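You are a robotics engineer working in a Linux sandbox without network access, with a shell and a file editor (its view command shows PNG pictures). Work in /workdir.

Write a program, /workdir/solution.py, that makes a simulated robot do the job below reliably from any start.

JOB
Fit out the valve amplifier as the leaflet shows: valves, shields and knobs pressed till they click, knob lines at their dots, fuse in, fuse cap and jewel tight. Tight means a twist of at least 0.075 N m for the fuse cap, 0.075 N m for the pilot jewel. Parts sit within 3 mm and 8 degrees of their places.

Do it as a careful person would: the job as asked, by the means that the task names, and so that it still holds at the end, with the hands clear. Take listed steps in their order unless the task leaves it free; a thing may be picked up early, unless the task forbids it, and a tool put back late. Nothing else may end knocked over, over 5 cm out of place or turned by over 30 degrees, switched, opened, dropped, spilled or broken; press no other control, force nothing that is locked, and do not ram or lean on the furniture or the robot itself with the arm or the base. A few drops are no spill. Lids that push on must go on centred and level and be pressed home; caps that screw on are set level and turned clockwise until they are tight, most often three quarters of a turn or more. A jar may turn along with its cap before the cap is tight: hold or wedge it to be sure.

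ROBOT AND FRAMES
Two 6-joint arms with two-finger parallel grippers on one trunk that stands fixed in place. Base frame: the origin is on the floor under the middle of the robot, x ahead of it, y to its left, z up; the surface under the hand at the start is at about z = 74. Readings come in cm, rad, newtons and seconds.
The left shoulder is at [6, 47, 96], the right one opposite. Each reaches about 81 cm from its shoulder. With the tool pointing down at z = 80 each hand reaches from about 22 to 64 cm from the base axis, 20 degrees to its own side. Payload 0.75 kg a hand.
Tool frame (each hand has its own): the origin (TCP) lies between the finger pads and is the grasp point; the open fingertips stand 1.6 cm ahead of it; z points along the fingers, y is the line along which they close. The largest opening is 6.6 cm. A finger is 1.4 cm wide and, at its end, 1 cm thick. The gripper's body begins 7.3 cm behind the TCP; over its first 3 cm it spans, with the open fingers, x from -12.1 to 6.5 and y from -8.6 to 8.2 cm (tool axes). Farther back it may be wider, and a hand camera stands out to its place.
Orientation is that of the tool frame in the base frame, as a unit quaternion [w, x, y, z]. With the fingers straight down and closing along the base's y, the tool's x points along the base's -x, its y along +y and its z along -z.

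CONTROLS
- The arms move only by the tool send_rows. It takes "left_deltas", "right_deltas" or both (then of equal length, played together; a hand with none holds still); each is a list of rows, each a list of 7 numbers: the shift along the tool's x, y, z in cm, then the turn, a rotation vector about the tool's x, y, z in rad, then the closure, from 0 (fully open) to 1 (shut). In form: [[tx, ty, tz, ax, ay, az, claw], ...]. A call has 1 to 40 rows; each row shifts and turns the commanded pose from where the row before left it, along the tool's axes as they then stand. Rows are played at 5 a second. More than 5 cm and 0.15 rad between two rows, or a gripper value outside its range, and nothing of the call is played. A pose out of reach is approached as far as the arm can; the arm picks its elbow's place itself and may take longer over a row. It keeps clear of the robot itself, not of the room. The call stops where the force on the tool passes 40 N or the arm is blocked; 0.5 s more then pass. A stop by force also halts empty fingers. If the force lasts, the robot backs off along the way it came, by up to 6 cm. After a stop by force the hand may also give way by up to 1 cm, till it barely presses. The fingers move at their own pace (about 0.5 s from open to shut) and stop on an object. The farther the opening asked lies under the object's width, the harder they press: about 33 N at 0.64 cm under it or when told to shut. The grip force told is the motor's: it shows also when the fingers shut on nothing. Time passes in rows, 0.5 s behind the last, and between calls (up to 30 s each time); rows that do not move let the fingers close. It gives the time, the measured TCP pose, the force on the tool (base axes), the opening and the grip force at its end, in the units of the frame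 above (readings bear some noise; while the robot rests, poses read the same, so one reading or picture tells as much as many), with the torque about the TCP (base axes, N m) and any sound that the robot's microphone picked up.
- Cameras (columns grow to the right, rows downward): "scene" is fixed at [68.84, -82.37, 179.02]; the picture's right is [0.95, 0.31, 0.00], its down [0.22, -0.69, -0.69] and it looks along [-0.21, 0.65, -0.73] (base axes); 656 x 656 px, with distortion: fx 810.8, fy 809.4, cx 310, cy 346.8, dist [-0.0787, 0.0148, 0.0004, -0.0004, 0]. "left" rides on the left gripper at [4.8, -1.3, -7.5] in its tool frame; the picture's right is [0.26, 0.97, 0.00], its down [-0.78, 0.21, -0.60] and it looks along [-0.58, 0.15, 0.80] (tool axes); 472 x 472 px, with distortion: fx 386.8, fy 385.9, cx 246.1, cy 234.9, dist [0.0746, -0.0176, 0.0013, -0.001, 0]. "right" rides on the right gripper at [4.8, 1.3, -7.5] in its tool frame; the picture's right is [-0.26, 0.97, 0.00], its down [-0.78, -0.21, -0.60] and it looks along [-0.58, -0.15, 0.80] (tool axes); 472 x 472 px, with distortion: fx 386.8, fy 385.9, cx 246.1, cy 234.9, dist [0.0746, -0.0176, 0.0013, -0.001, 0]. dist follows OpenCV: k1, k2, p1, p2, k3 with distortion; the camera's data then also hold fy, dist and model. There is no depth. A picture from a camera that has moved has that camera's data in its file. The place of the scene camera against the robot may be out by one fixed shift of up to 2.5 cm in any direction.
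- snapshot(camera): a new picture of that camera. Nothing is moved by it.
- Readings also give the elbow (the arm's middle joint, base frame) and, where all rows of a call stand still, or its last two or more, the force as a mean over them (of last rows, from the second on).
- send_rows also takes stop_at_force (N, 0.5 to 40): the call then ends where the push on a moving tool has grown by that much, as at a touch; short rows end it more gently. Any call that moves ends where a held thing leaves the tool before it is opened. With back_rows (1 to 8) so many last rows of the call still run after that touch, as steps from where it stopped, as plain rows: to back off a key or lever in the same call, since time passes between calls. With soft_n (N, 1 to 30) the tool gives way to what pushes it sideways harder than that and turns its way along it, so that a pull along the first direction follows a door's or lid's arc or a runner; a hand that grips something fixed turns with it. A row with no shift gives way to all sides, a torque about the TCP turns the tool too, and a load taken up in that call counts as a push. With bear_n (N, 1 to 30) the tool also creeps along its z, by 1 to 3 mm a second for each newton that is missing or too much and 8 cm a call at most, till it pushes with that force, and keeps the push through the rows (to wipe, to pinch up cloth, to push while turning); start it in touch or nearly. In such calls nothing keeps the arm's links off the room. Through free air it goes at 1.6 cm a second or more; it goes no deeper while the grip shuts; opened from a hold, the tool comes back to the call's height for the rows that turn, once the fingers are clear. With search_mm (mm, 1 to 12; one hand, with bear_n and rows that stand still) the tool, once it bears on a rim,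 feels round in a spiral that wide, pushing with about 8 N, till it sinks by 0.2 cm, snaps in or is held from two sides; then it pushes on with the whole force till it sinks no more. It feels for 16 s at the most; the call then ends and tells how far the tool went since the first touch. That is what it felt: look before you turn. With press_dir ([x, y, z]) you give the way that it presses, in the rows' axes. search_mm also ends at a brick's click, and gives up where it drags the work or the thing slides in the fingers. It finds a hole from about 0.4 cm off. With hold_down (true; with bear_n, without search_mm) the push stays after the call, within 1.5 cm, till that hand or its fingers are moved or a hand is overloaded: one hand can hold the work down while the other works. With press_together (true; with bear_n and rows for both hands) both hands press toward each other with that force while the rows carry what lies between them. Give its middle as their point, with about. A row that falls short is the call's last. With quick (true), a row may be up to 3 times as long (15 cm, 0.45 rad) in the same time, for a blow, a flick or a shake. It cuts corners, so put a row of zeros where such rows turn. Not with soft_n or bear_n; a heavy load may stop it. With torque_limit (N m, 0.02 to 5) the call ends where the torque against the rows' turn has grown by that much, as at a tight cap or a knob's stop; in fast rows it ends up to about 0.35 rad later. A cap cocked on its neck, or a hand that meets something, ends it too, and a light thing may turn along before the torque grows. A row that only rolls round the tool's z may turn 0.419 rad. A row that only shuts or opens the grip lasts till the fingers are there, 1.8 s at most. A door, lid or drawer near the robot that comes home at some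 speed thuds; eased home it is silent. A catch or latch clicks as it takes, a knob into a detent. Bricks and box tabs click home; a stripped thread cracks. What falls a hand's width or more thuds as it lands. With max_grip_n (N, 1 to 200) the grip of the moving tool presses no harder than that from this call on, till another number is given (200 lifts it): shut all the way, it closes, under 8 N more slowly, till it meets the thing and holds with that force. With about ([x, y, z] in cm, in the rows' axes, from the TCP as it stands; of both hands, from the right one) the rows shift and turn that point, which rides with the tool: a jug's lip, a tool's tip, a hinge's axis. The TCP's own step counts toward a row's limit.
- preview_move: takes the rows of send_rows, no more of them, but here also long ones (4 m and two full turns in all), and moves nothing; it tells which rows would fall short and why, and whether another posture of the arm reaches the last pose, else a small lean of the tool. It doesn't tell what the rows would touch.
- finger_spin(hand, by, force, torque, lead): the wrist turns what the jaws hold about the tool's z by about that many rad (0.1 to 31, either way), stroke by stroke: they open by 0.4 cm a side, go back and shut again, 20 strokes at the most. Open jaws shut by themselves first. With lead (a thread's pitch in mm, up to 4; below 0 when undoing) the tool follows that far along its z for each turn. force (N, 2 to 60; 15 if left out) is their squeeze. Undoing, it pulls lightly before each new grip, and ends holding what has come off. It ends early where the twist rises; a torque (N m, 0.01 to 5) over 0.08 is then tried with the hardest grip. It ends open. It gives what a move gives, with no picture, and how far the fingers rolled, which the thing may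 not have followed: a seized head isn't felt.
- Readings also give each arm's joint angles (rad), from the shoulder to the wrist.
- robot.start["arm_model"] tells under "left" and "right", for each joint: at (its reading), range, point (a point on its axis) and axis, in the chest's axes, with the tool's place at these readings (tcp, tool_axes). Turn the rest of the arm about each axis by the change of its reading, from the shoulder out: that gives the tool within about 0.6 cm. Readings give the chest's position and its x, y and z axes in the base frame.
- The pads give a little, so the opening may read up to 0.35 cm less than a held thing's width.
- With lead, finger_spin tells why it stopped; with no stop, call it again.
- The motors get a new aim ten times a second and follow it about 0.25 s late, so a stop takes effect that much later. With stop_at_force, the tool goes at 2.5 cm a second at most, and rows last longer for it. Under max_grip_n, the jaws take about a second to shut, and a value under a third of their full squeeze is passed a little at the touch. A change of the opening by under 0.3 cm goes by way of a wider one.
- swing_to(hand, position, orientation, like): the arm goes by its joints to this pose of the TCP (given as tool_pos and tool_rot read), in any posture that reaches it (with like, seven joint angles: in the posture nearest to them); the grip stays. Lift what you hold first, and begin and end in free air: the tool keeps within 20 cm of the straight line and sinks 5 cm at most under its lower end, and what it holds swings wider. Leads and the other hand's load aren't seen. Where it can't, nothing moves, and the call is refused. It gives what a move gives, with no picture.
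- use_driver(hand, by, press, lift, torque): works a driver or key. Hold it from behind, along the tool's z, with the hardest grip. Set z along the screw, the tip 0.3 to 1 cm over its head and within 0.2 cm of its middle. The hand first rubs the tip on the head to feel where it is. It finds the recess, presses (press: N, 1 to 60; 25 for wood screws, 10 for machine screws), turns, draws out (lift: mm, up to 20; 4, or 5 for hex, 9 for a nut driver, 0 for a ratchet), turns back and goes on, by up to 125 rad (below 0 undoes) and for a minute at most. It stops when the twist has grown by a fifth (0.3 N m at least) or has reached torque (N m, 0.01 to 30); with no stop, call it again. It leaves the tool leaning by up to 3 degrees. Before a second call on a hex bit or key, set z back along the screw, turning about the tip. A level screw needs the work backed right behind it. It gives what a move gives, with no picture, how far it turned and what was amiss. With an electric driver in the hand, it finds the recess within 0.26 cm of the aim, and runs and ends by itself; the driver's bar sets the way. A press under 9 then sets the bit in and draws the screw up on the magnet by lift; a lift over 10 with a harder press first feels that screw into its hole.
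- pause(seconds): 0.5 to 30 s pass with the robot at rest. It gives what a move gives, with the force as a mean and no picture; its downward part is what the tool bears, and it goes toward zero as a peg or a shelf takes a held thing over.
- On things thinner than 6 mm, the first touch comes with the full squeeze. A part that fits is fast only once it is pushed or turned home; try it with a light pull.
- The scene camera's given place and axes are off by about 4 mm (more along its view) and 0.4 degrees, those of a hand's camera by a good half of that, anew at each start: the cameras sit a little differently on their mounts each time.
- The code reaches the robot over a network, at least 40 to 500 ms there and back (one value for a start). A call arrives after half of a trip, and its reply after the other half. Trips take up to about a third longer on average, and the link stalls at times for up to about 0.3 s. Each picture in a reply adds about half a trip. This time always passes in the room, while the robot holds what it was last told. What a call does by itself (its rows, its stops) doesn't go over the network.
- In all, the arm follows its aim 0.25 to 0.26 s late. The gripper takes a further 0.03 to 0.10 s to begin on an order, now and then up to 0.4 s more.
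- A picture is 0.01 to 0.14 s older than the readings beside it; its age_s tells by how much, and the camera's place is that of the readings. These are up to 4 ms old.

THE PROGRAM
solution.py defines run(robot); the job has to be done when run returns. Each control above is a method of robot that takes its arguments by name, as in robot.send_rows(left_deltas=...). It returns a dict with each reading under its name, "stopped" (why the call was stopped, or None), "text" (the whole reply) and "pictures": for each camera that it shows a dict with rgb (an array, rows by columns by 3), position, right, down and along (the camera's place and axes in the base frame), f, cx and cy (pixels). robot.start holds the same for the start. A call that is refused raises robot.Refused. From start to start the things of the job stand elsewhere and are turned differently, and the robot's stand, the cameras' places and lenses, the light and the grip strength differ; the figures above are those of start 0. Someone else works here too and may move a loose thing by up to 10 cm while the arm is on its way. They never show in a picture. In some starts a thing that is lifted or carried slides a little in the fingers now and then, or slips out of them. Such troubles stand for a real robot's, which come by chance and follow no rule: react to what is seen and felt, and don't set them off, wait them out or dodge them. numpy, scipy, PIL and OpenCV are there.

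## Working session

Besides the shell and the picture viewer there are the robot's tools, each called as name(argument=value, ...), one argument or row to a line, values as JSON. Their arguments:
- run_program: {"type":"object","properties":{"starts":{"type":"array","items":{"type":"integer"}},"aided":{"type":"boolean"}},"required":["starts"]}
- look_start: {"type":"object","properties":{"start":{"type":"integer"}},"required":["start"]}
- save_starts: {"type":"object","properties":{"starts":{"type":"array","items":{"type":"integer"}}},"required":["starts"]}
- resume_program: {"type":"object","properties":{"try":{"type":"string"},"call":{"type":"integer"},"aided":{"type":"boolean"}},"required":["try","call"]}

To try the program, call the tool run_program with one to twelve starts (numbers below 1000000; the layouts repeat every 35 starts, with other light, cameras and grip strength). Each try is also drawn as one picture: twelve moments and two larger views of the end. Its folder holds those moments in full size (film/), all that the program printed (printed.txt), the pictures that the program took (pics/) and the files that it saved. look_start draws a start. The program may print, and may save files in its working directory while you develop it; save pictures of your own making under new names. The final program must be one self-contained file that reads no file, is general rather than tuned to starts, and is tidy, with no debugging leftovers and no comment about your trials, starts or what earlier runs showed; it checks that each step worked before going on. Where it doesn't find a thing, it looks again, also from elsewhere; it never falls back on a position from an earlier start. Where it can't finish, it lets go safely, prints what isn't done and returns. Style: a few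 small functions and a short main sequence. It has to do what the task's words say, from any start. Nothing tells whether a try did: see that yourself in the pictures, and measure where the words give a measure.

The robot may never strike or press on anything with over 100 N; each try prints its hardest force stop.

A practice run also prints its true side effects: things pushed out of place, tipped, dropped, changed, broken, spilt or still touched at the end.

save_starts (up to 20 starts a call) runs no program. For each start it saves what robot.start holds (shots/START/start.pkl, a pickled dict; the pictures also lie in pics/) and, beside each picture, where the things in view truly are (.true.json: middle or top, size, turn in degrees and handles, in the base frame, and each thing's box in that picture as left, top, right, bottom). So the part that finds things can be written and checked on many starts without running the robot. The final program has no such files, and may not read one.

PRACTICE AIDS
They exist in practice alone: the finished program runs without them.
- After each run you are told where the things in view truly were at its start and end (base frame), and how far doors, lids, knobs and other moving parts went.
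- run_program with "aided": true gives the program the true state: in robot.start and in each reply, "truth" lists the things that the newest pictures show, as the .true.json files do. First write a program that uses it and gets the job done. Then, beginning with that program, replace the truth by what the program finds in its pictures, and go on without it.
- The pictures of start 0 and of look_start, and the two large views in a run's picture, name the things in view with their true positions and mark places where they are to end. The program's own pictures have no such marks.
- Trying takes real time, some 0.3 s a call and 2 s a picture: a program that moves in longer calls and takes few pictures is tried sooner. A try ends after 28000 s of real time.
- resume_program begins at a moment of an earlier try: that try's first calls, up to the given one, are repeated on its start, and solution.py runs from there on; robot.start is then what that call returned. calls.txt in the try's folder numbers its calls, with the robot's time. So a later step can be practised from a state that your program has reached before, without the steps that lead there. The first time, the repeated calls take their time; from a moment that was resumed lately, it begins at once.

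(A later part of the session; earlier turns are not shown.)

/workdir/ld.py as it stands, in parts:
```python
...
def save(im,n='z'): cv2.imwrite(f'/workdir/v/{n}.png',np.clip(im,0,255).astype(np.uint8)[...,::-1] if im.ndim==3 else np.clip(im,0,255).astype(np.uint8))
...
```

View /workdir/v/z.png

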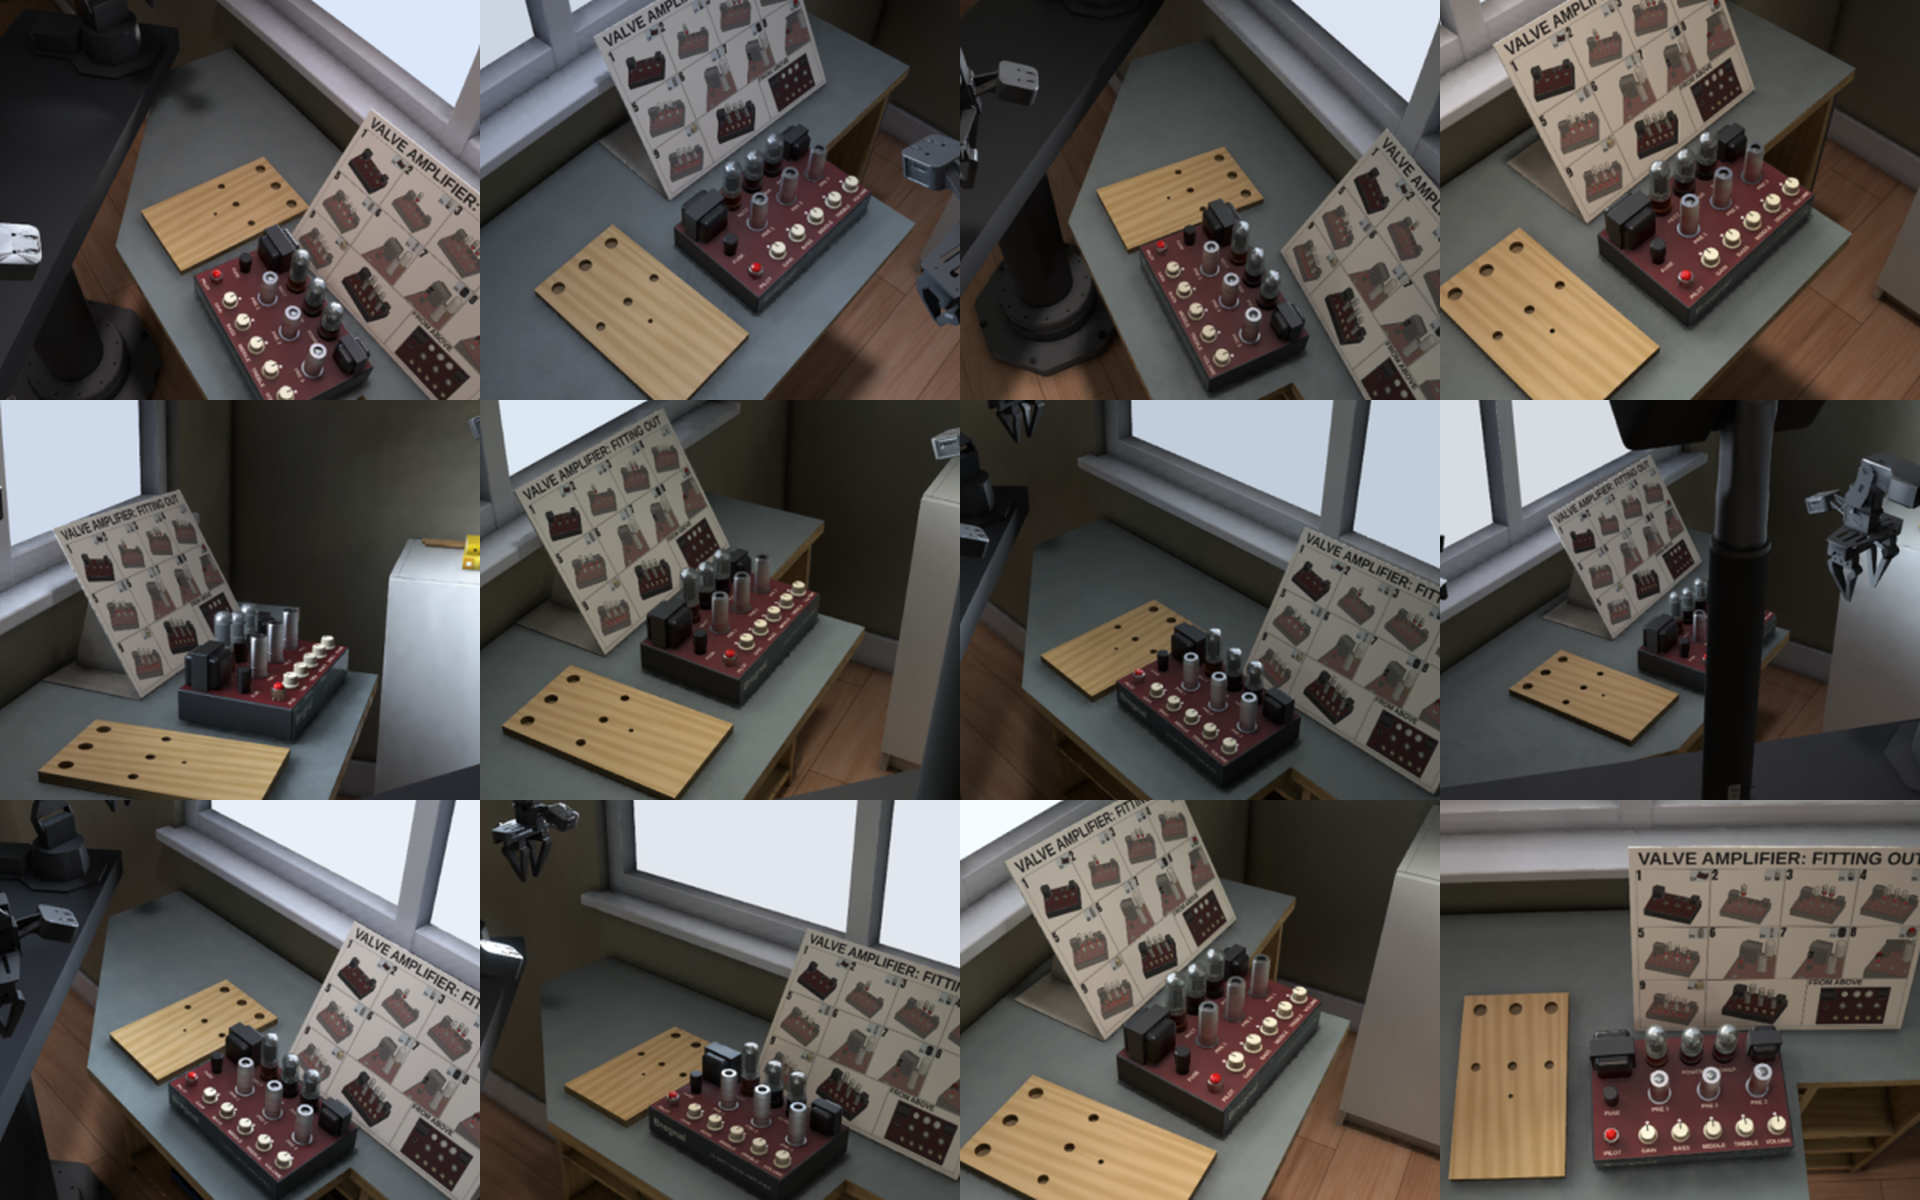

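```bash
cd /workdir && ls runs/057_start143/pics | grep png | sort -n | head -70 | tr '\n' ' '; echo; sed -n 56,130p runs/057_start143/calls.txt | tr '\n' ';'
```

```text
000_left.png 000_right.png 000_scene.png 006_right.png 008_right.png 011_right.png 015_right.png 018_right.png 023_right.png 027_left.png 030_left.png 037_left.png 042_left.png 045_left.png 047_left.png 050_left.png 052_left.png 055_left.png 057_left.png 060_left.png 062_left.png 065_left.png 067_left.png 071_right.png 075_left.png 078_left.png 081_left.png 086_left.png 091_left.png 097_left.png 101_left.png 105_left.png 144_left.png 146_left.png 151_left.png 158_left.png 163_left.png 166_left.png 196_left.png 200_left.png 216_right.png 219_right.png 223_right.png 225_right.png 228_right.png 232_right.png 234_right.png 237_left.png 239_left.png 242_left.png 244_left.png 247_left.png 253_left.png 257_left.png 260_left.png 275_right.png 280_right.png 285_right.png 292_right.png 297_right.png 300_right.png 319_right.png 321_right.png 325_right.png 333_right.png 337_right.png 340_right.png 362_left.png 364_left.png 368_left.png 
56 152.7 s send_rows;57 158.8 s send_rows;58 159.1 s snapshot;59 166.1 s send_rows;60 166.4 s snapshot;61 185.2 s send_rows;62 185.7 s snapshot;63 187.6 s send_rows;64 195.7 s send_rows;65 198.2 s send_rows;66 198.5 s snapshot;67 200.9 s send_rows;68 205.8 s send_rows;69 208.8 s send_rows;70 209.2 s snapshot;71 210.6 s swing_to;72 213.8 s send_rows;73 215.5 s send_rows;74 217.1 s send_rows;75 220.0 s send_rows;76 220.6 s snapshot;77 223.4 s send_rows;78 226.7 s send_rows;79 227.1 s snapshot;80 230.7 s send_rows;81 233.7 s send_rows;82 234.1 s snapshot;83 238.0 s send_rows;84 239.7 s send_rows;85 241.4 s send_rows;86 243.1 s send_rows;87 244.8 s send_rows;88 246.5 s send_rows;89 248.2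 s send_rows;90 249.8 s send_rows;91 251.1 s send_rows;92 252.4 s send_rows;93 253.8 s send_rows;94 255.0 s send_rows;95 256.3 s send_rows;96 258.6 s send_rows;97 259.8 s swing_to;98 261.9 s send_rows;99 263.7 s send_rows;100 265.4 s send_rows;101 267.1 s send_rows;102 268.9 s send_rows;103 270.1 s send_rows;104 271.4 s send_rows;105 272.7 s send_rows;106 274.1 s send_rows;107 275.4 s send_rows;108 276.7 s send_rows;109 278.1 s send_rows;110 279.4 s send_rows;111 280.7 s send_rows;112 282.8 s send_rows;113 285.7 s send_rows;114 291.9 s send_rows;115 295.4 s send_rows;116 297.9 s send_rows;117 298.3 s snapshot;118 302.4 s send_rows;119 302.8 s snapshot;120 305.5 s send_rows;121 313.8 s send_rows;122 317.5 s send_rows;123 317.9 s snapshot;124 319.4 s swing_to;125 322.4 s send_rows;126 324.1 s send_rows;127 325.8 s send_rows;128 327.4 s send_rows;129 330.1 s send_rows;130 330.5 s snapshot;
```

View /workdir/runs/057_start143/film.png

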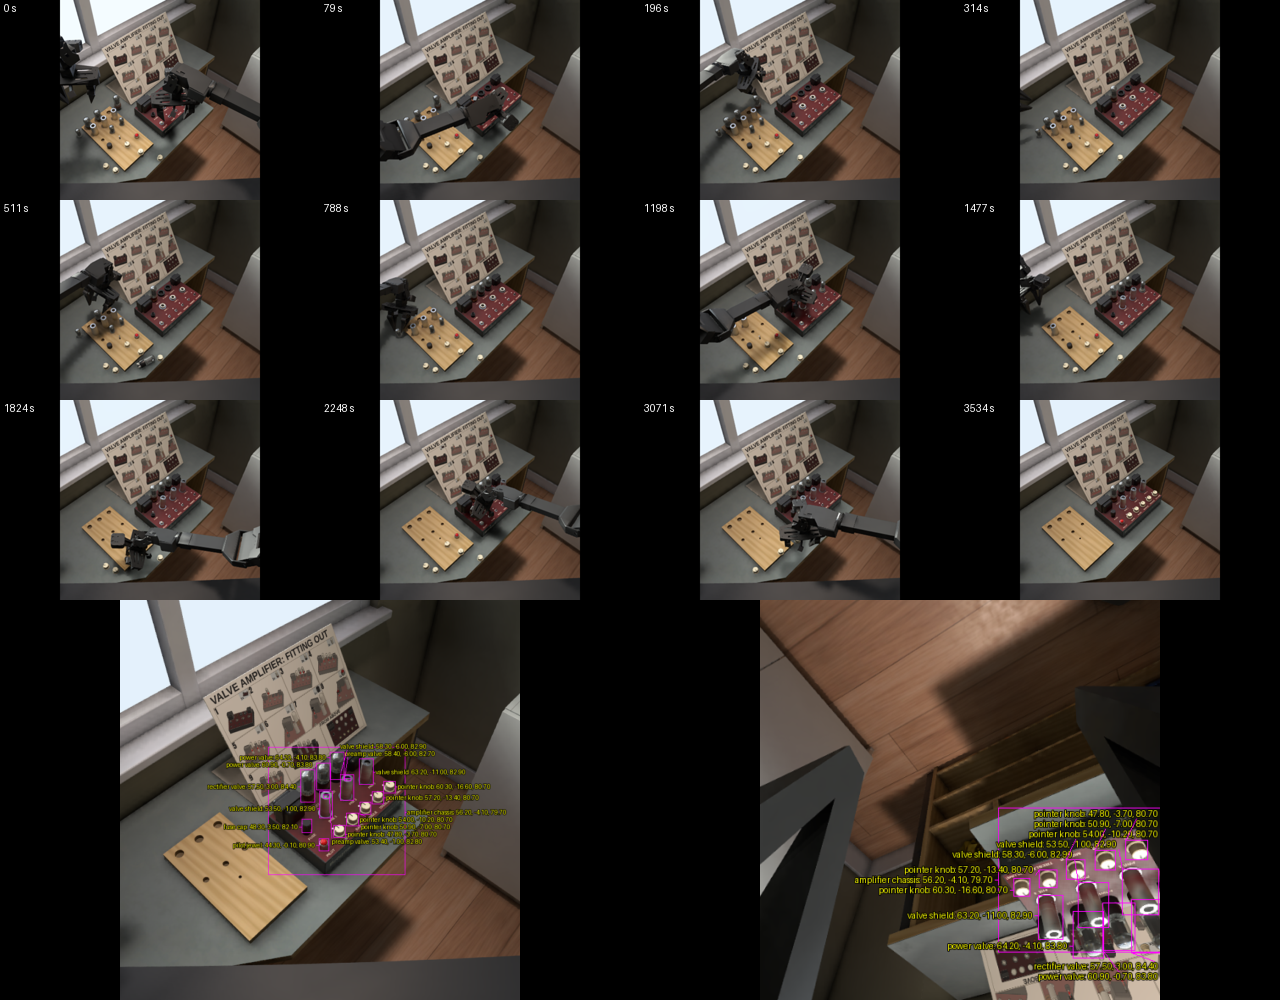

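```bash
cd /workdir && python - <<'E'
from PIL import Image,ImageDraw
import glob,json,re
d='/workdir/runs/057_start143/'
fs=sorted((f for f in glob.glob(d+'pics/*.png')),key=lambda f:int(f.split('/')[-1].split('_')[0]))[3:]
calls=[l.split() for l in open(d+'calls.txt')];snaps=[c for c in calls if c[-1]=='snapshot']
print(len(fs),len(snaps));print([c[0] for c in calls if c[-1]=='swing_to'])
W=Image.new('RGB',(8*236,5*236))
for i,(f,c) in enumerate(list(zip(fs,snaps))[20:60]):
    a=Image.open(f).resize((236,236));ImageDraw.Draw(a).text((3,3),f'{c[0]} {c[1]}s '+f.split('_')[-1][:1],fill='yellow');W.paste(a,(236*(i%8),236*(i//8)))
W.save('/workdir/v/z.png')
E
```

```text
222 222
['1', '2', '71', '97', '124', '159', '212', '247', '285', '299', '326', '359', '389', '426', '457', '492', '530', '555', '578', '610', '628', '652', '682', '710', '733', '774', '807', '836', '868', '909', '923', '936', '949', '963', '976', '990', '1007', '1031', '1065', '1080', '1095', '1108', '1121', '1134', '1147', '1163', '1186', '1211', '1239', '1253', '1273', '1292', '1313', '1372', '1387', '1413', '1444', '1457', '1480', '1513', '1536']
```

View /workdir/v/z.png

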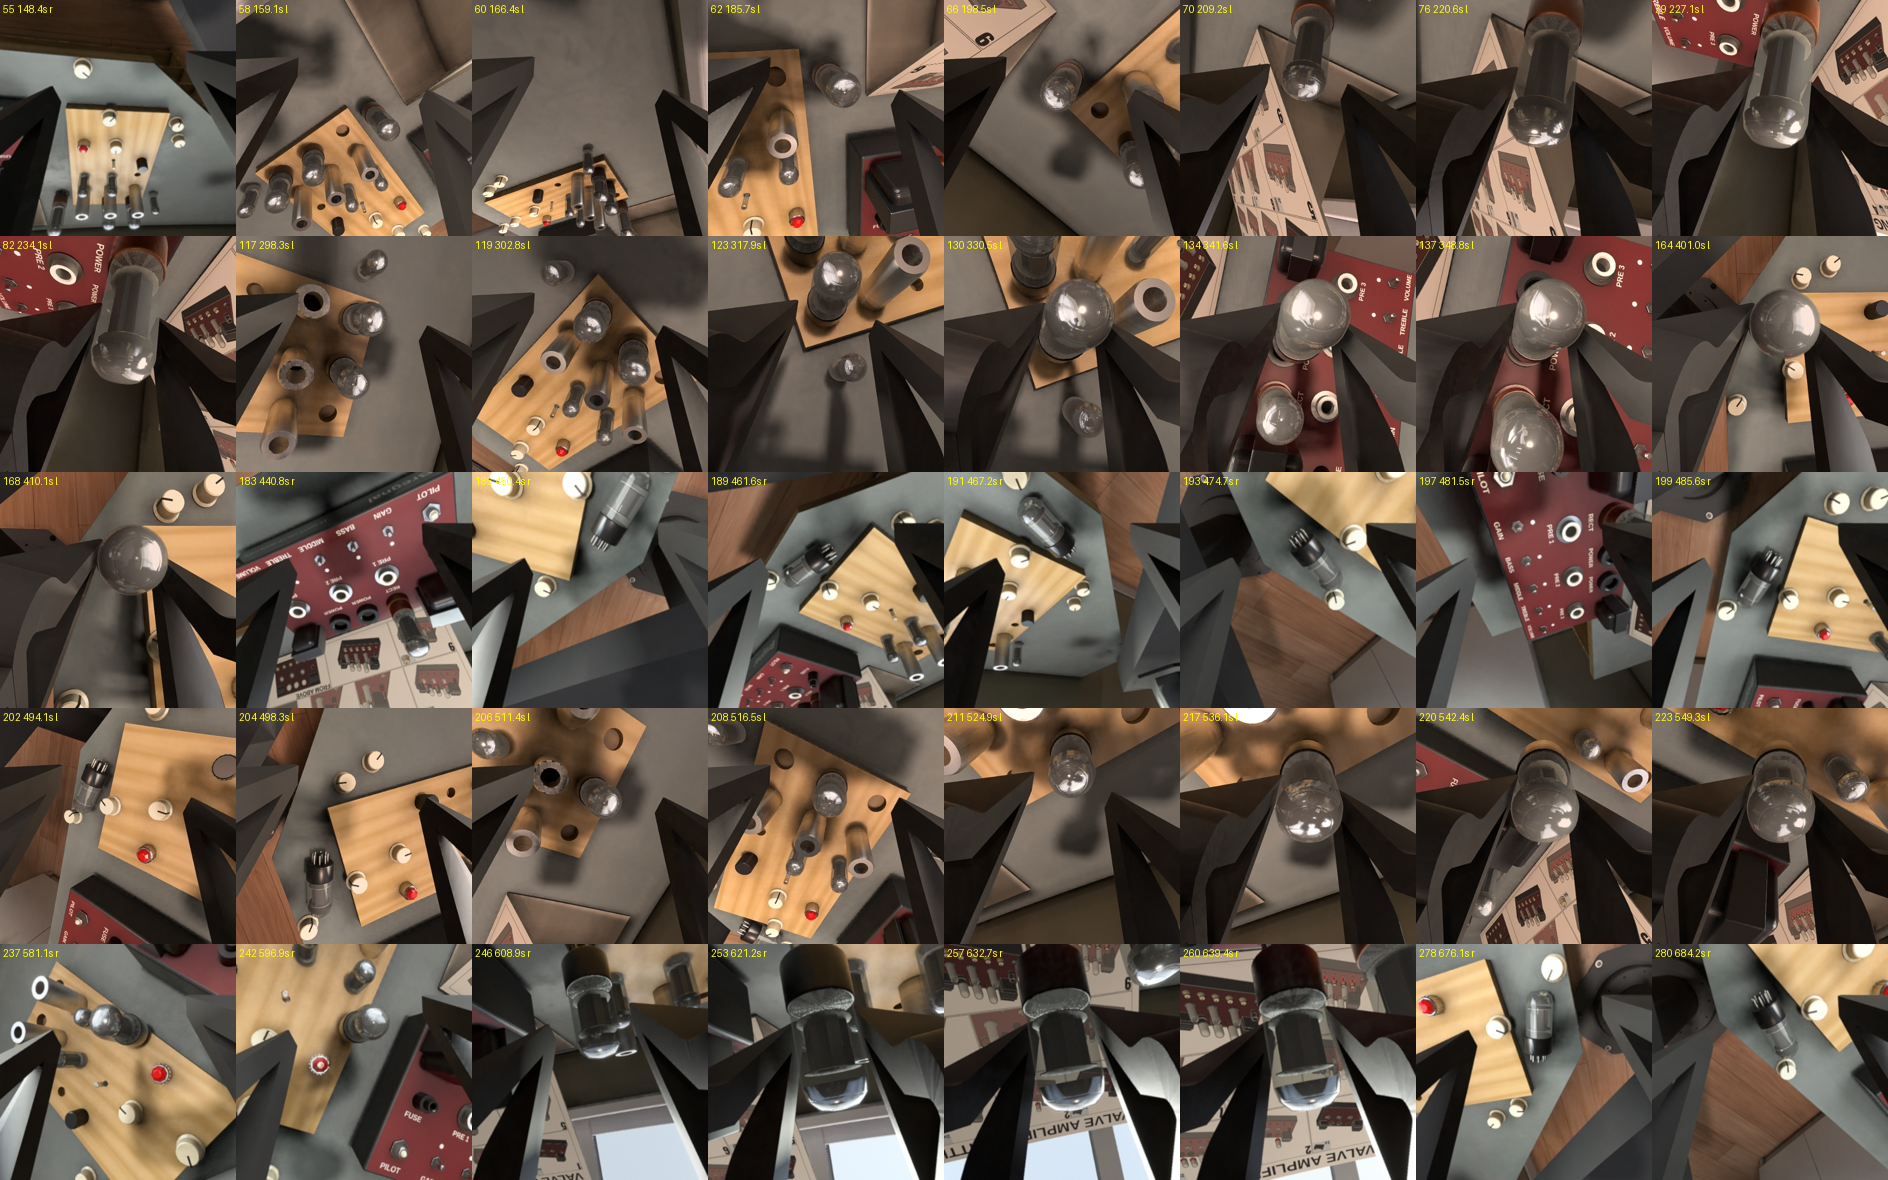

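```bash
cd /workdir && python - <<'E'
from PIL import Image,ImageDraw
import glob
W=Image.new('RGB',(11*176,8*176))
for r,(s,which) in enumerate([(145,0),(149,0),(150,0),(140,1)]):
    d=f'/workdir/runs/057_start{s}/'
    fs=sorted(glob.glob(d+'pics/*.png'),key=lambda f:int(f.split('/')[-1].split('_')[0]))[3:]
    sn=[int(l.split()[0]) for l in open(d+'calls.txt') if l.split()[-1]=='snapshot']
    gaps=[i for i in range(len(sn)-1) if sn[i+1]-sn[i]>95];g=gaps[which] if which==0 else gaps[-1];print(s,[(sn[i],sn[i+1]) for i in gaps])
    for i,k in enumerate(range(g-21,g+1)):
        a=Image.open(fs[k]).resize((176,176));ImageDraw.Draw(a).text((3,3),f'{s}:{sn[k]}',fill='yellow');W.paste(a,(176*(i%11),176*(2*r+i//11)))
W.save('/workdir/v/z.png')
E
```

```text
145 [(836, 942), (980, 1083)]
149 [(897, 1006), (1062, 1171)]
150 [(766, 877), (915, 1039)]
140 [(715, 826), (892, 1008)]
```

View /workdir/v/z.png

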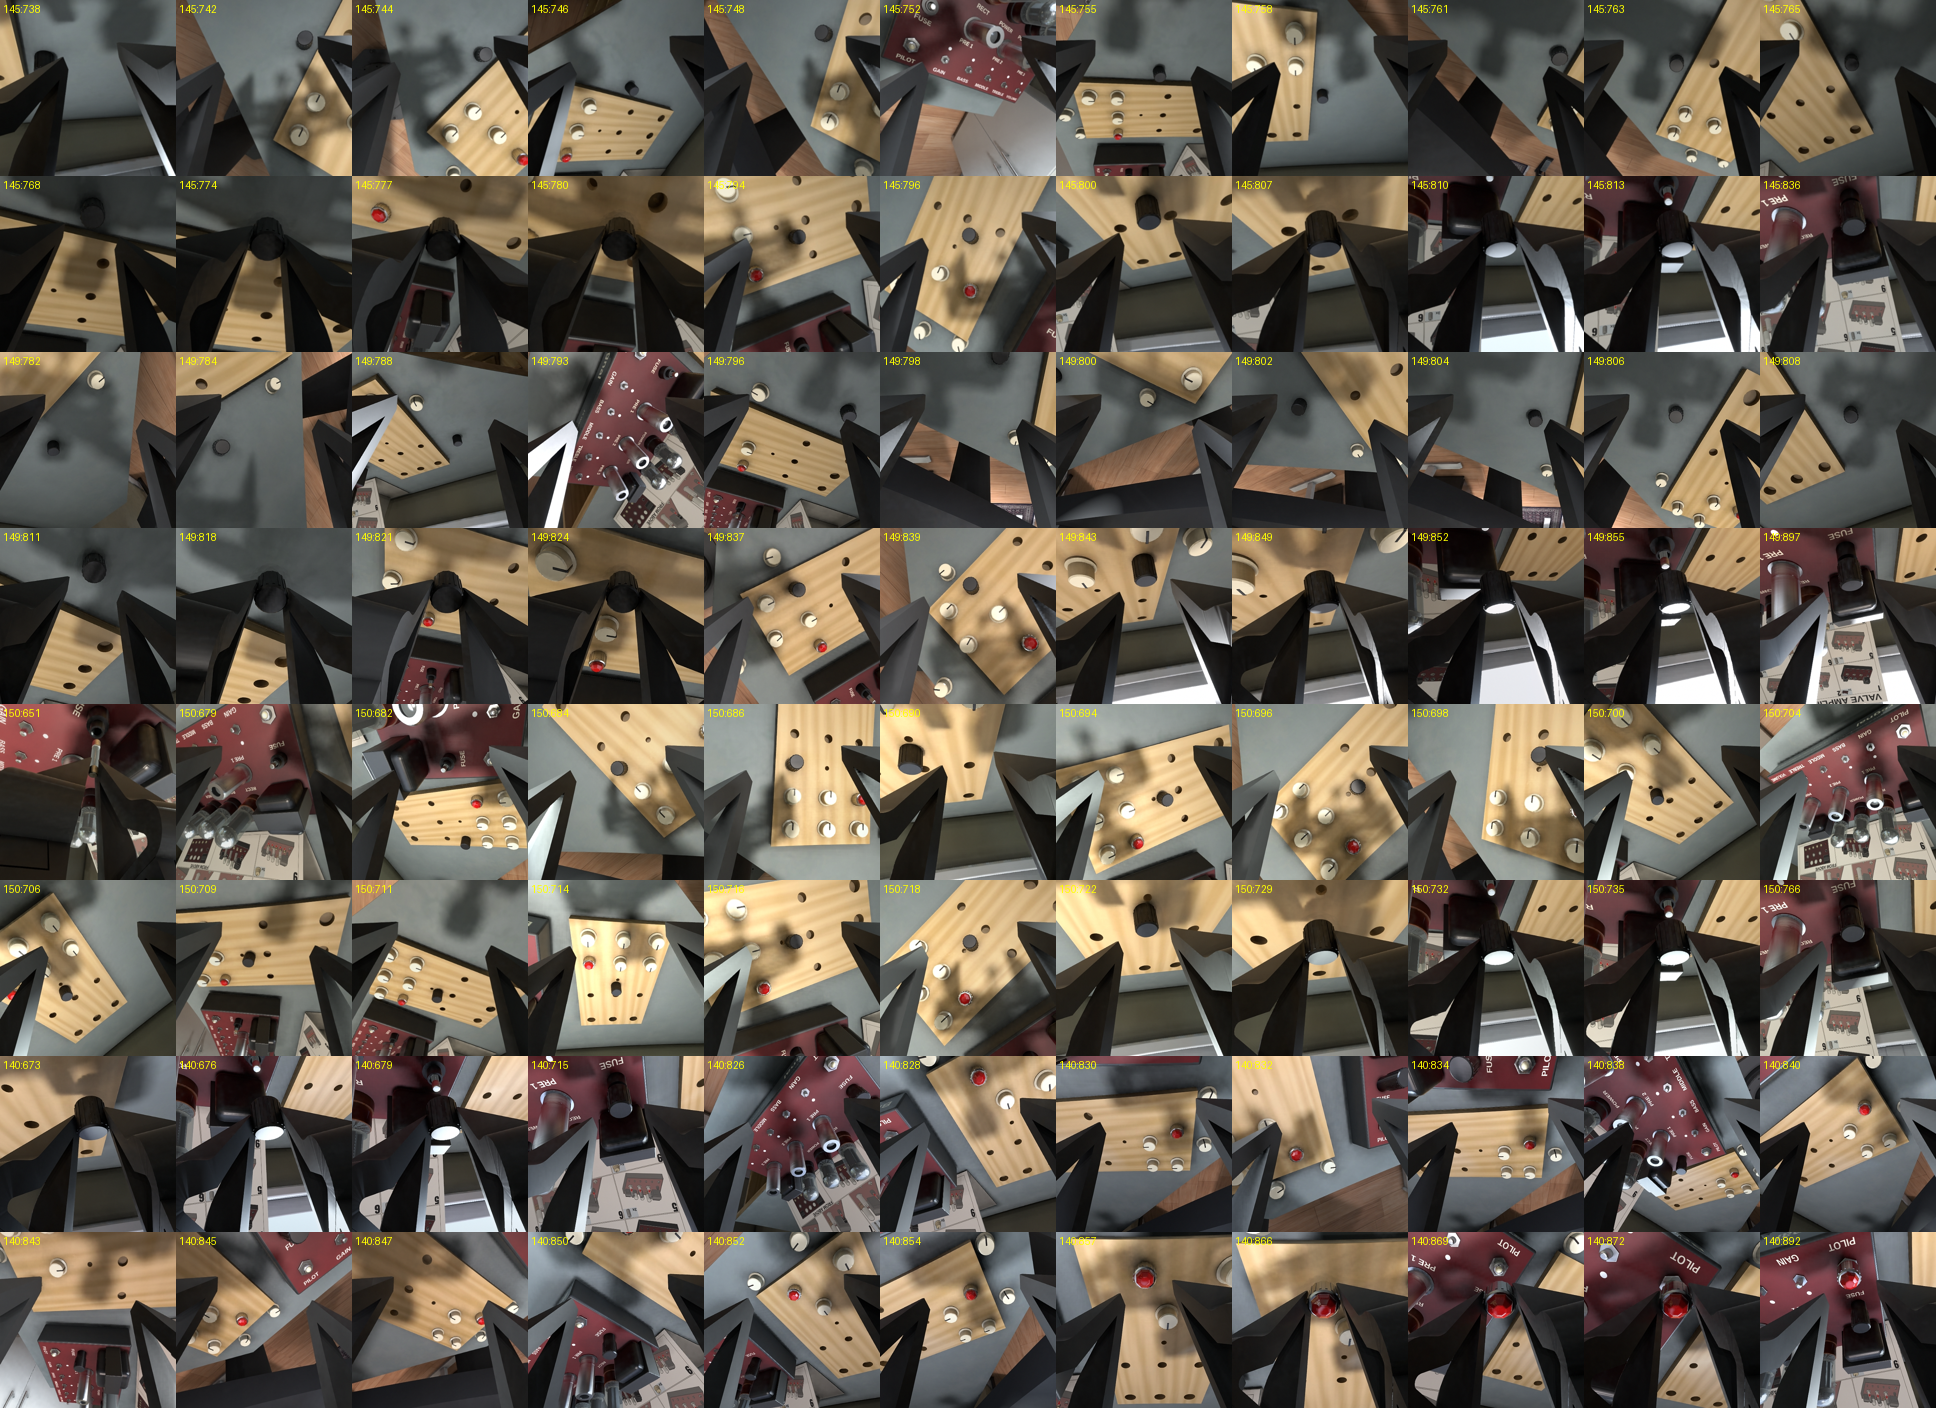

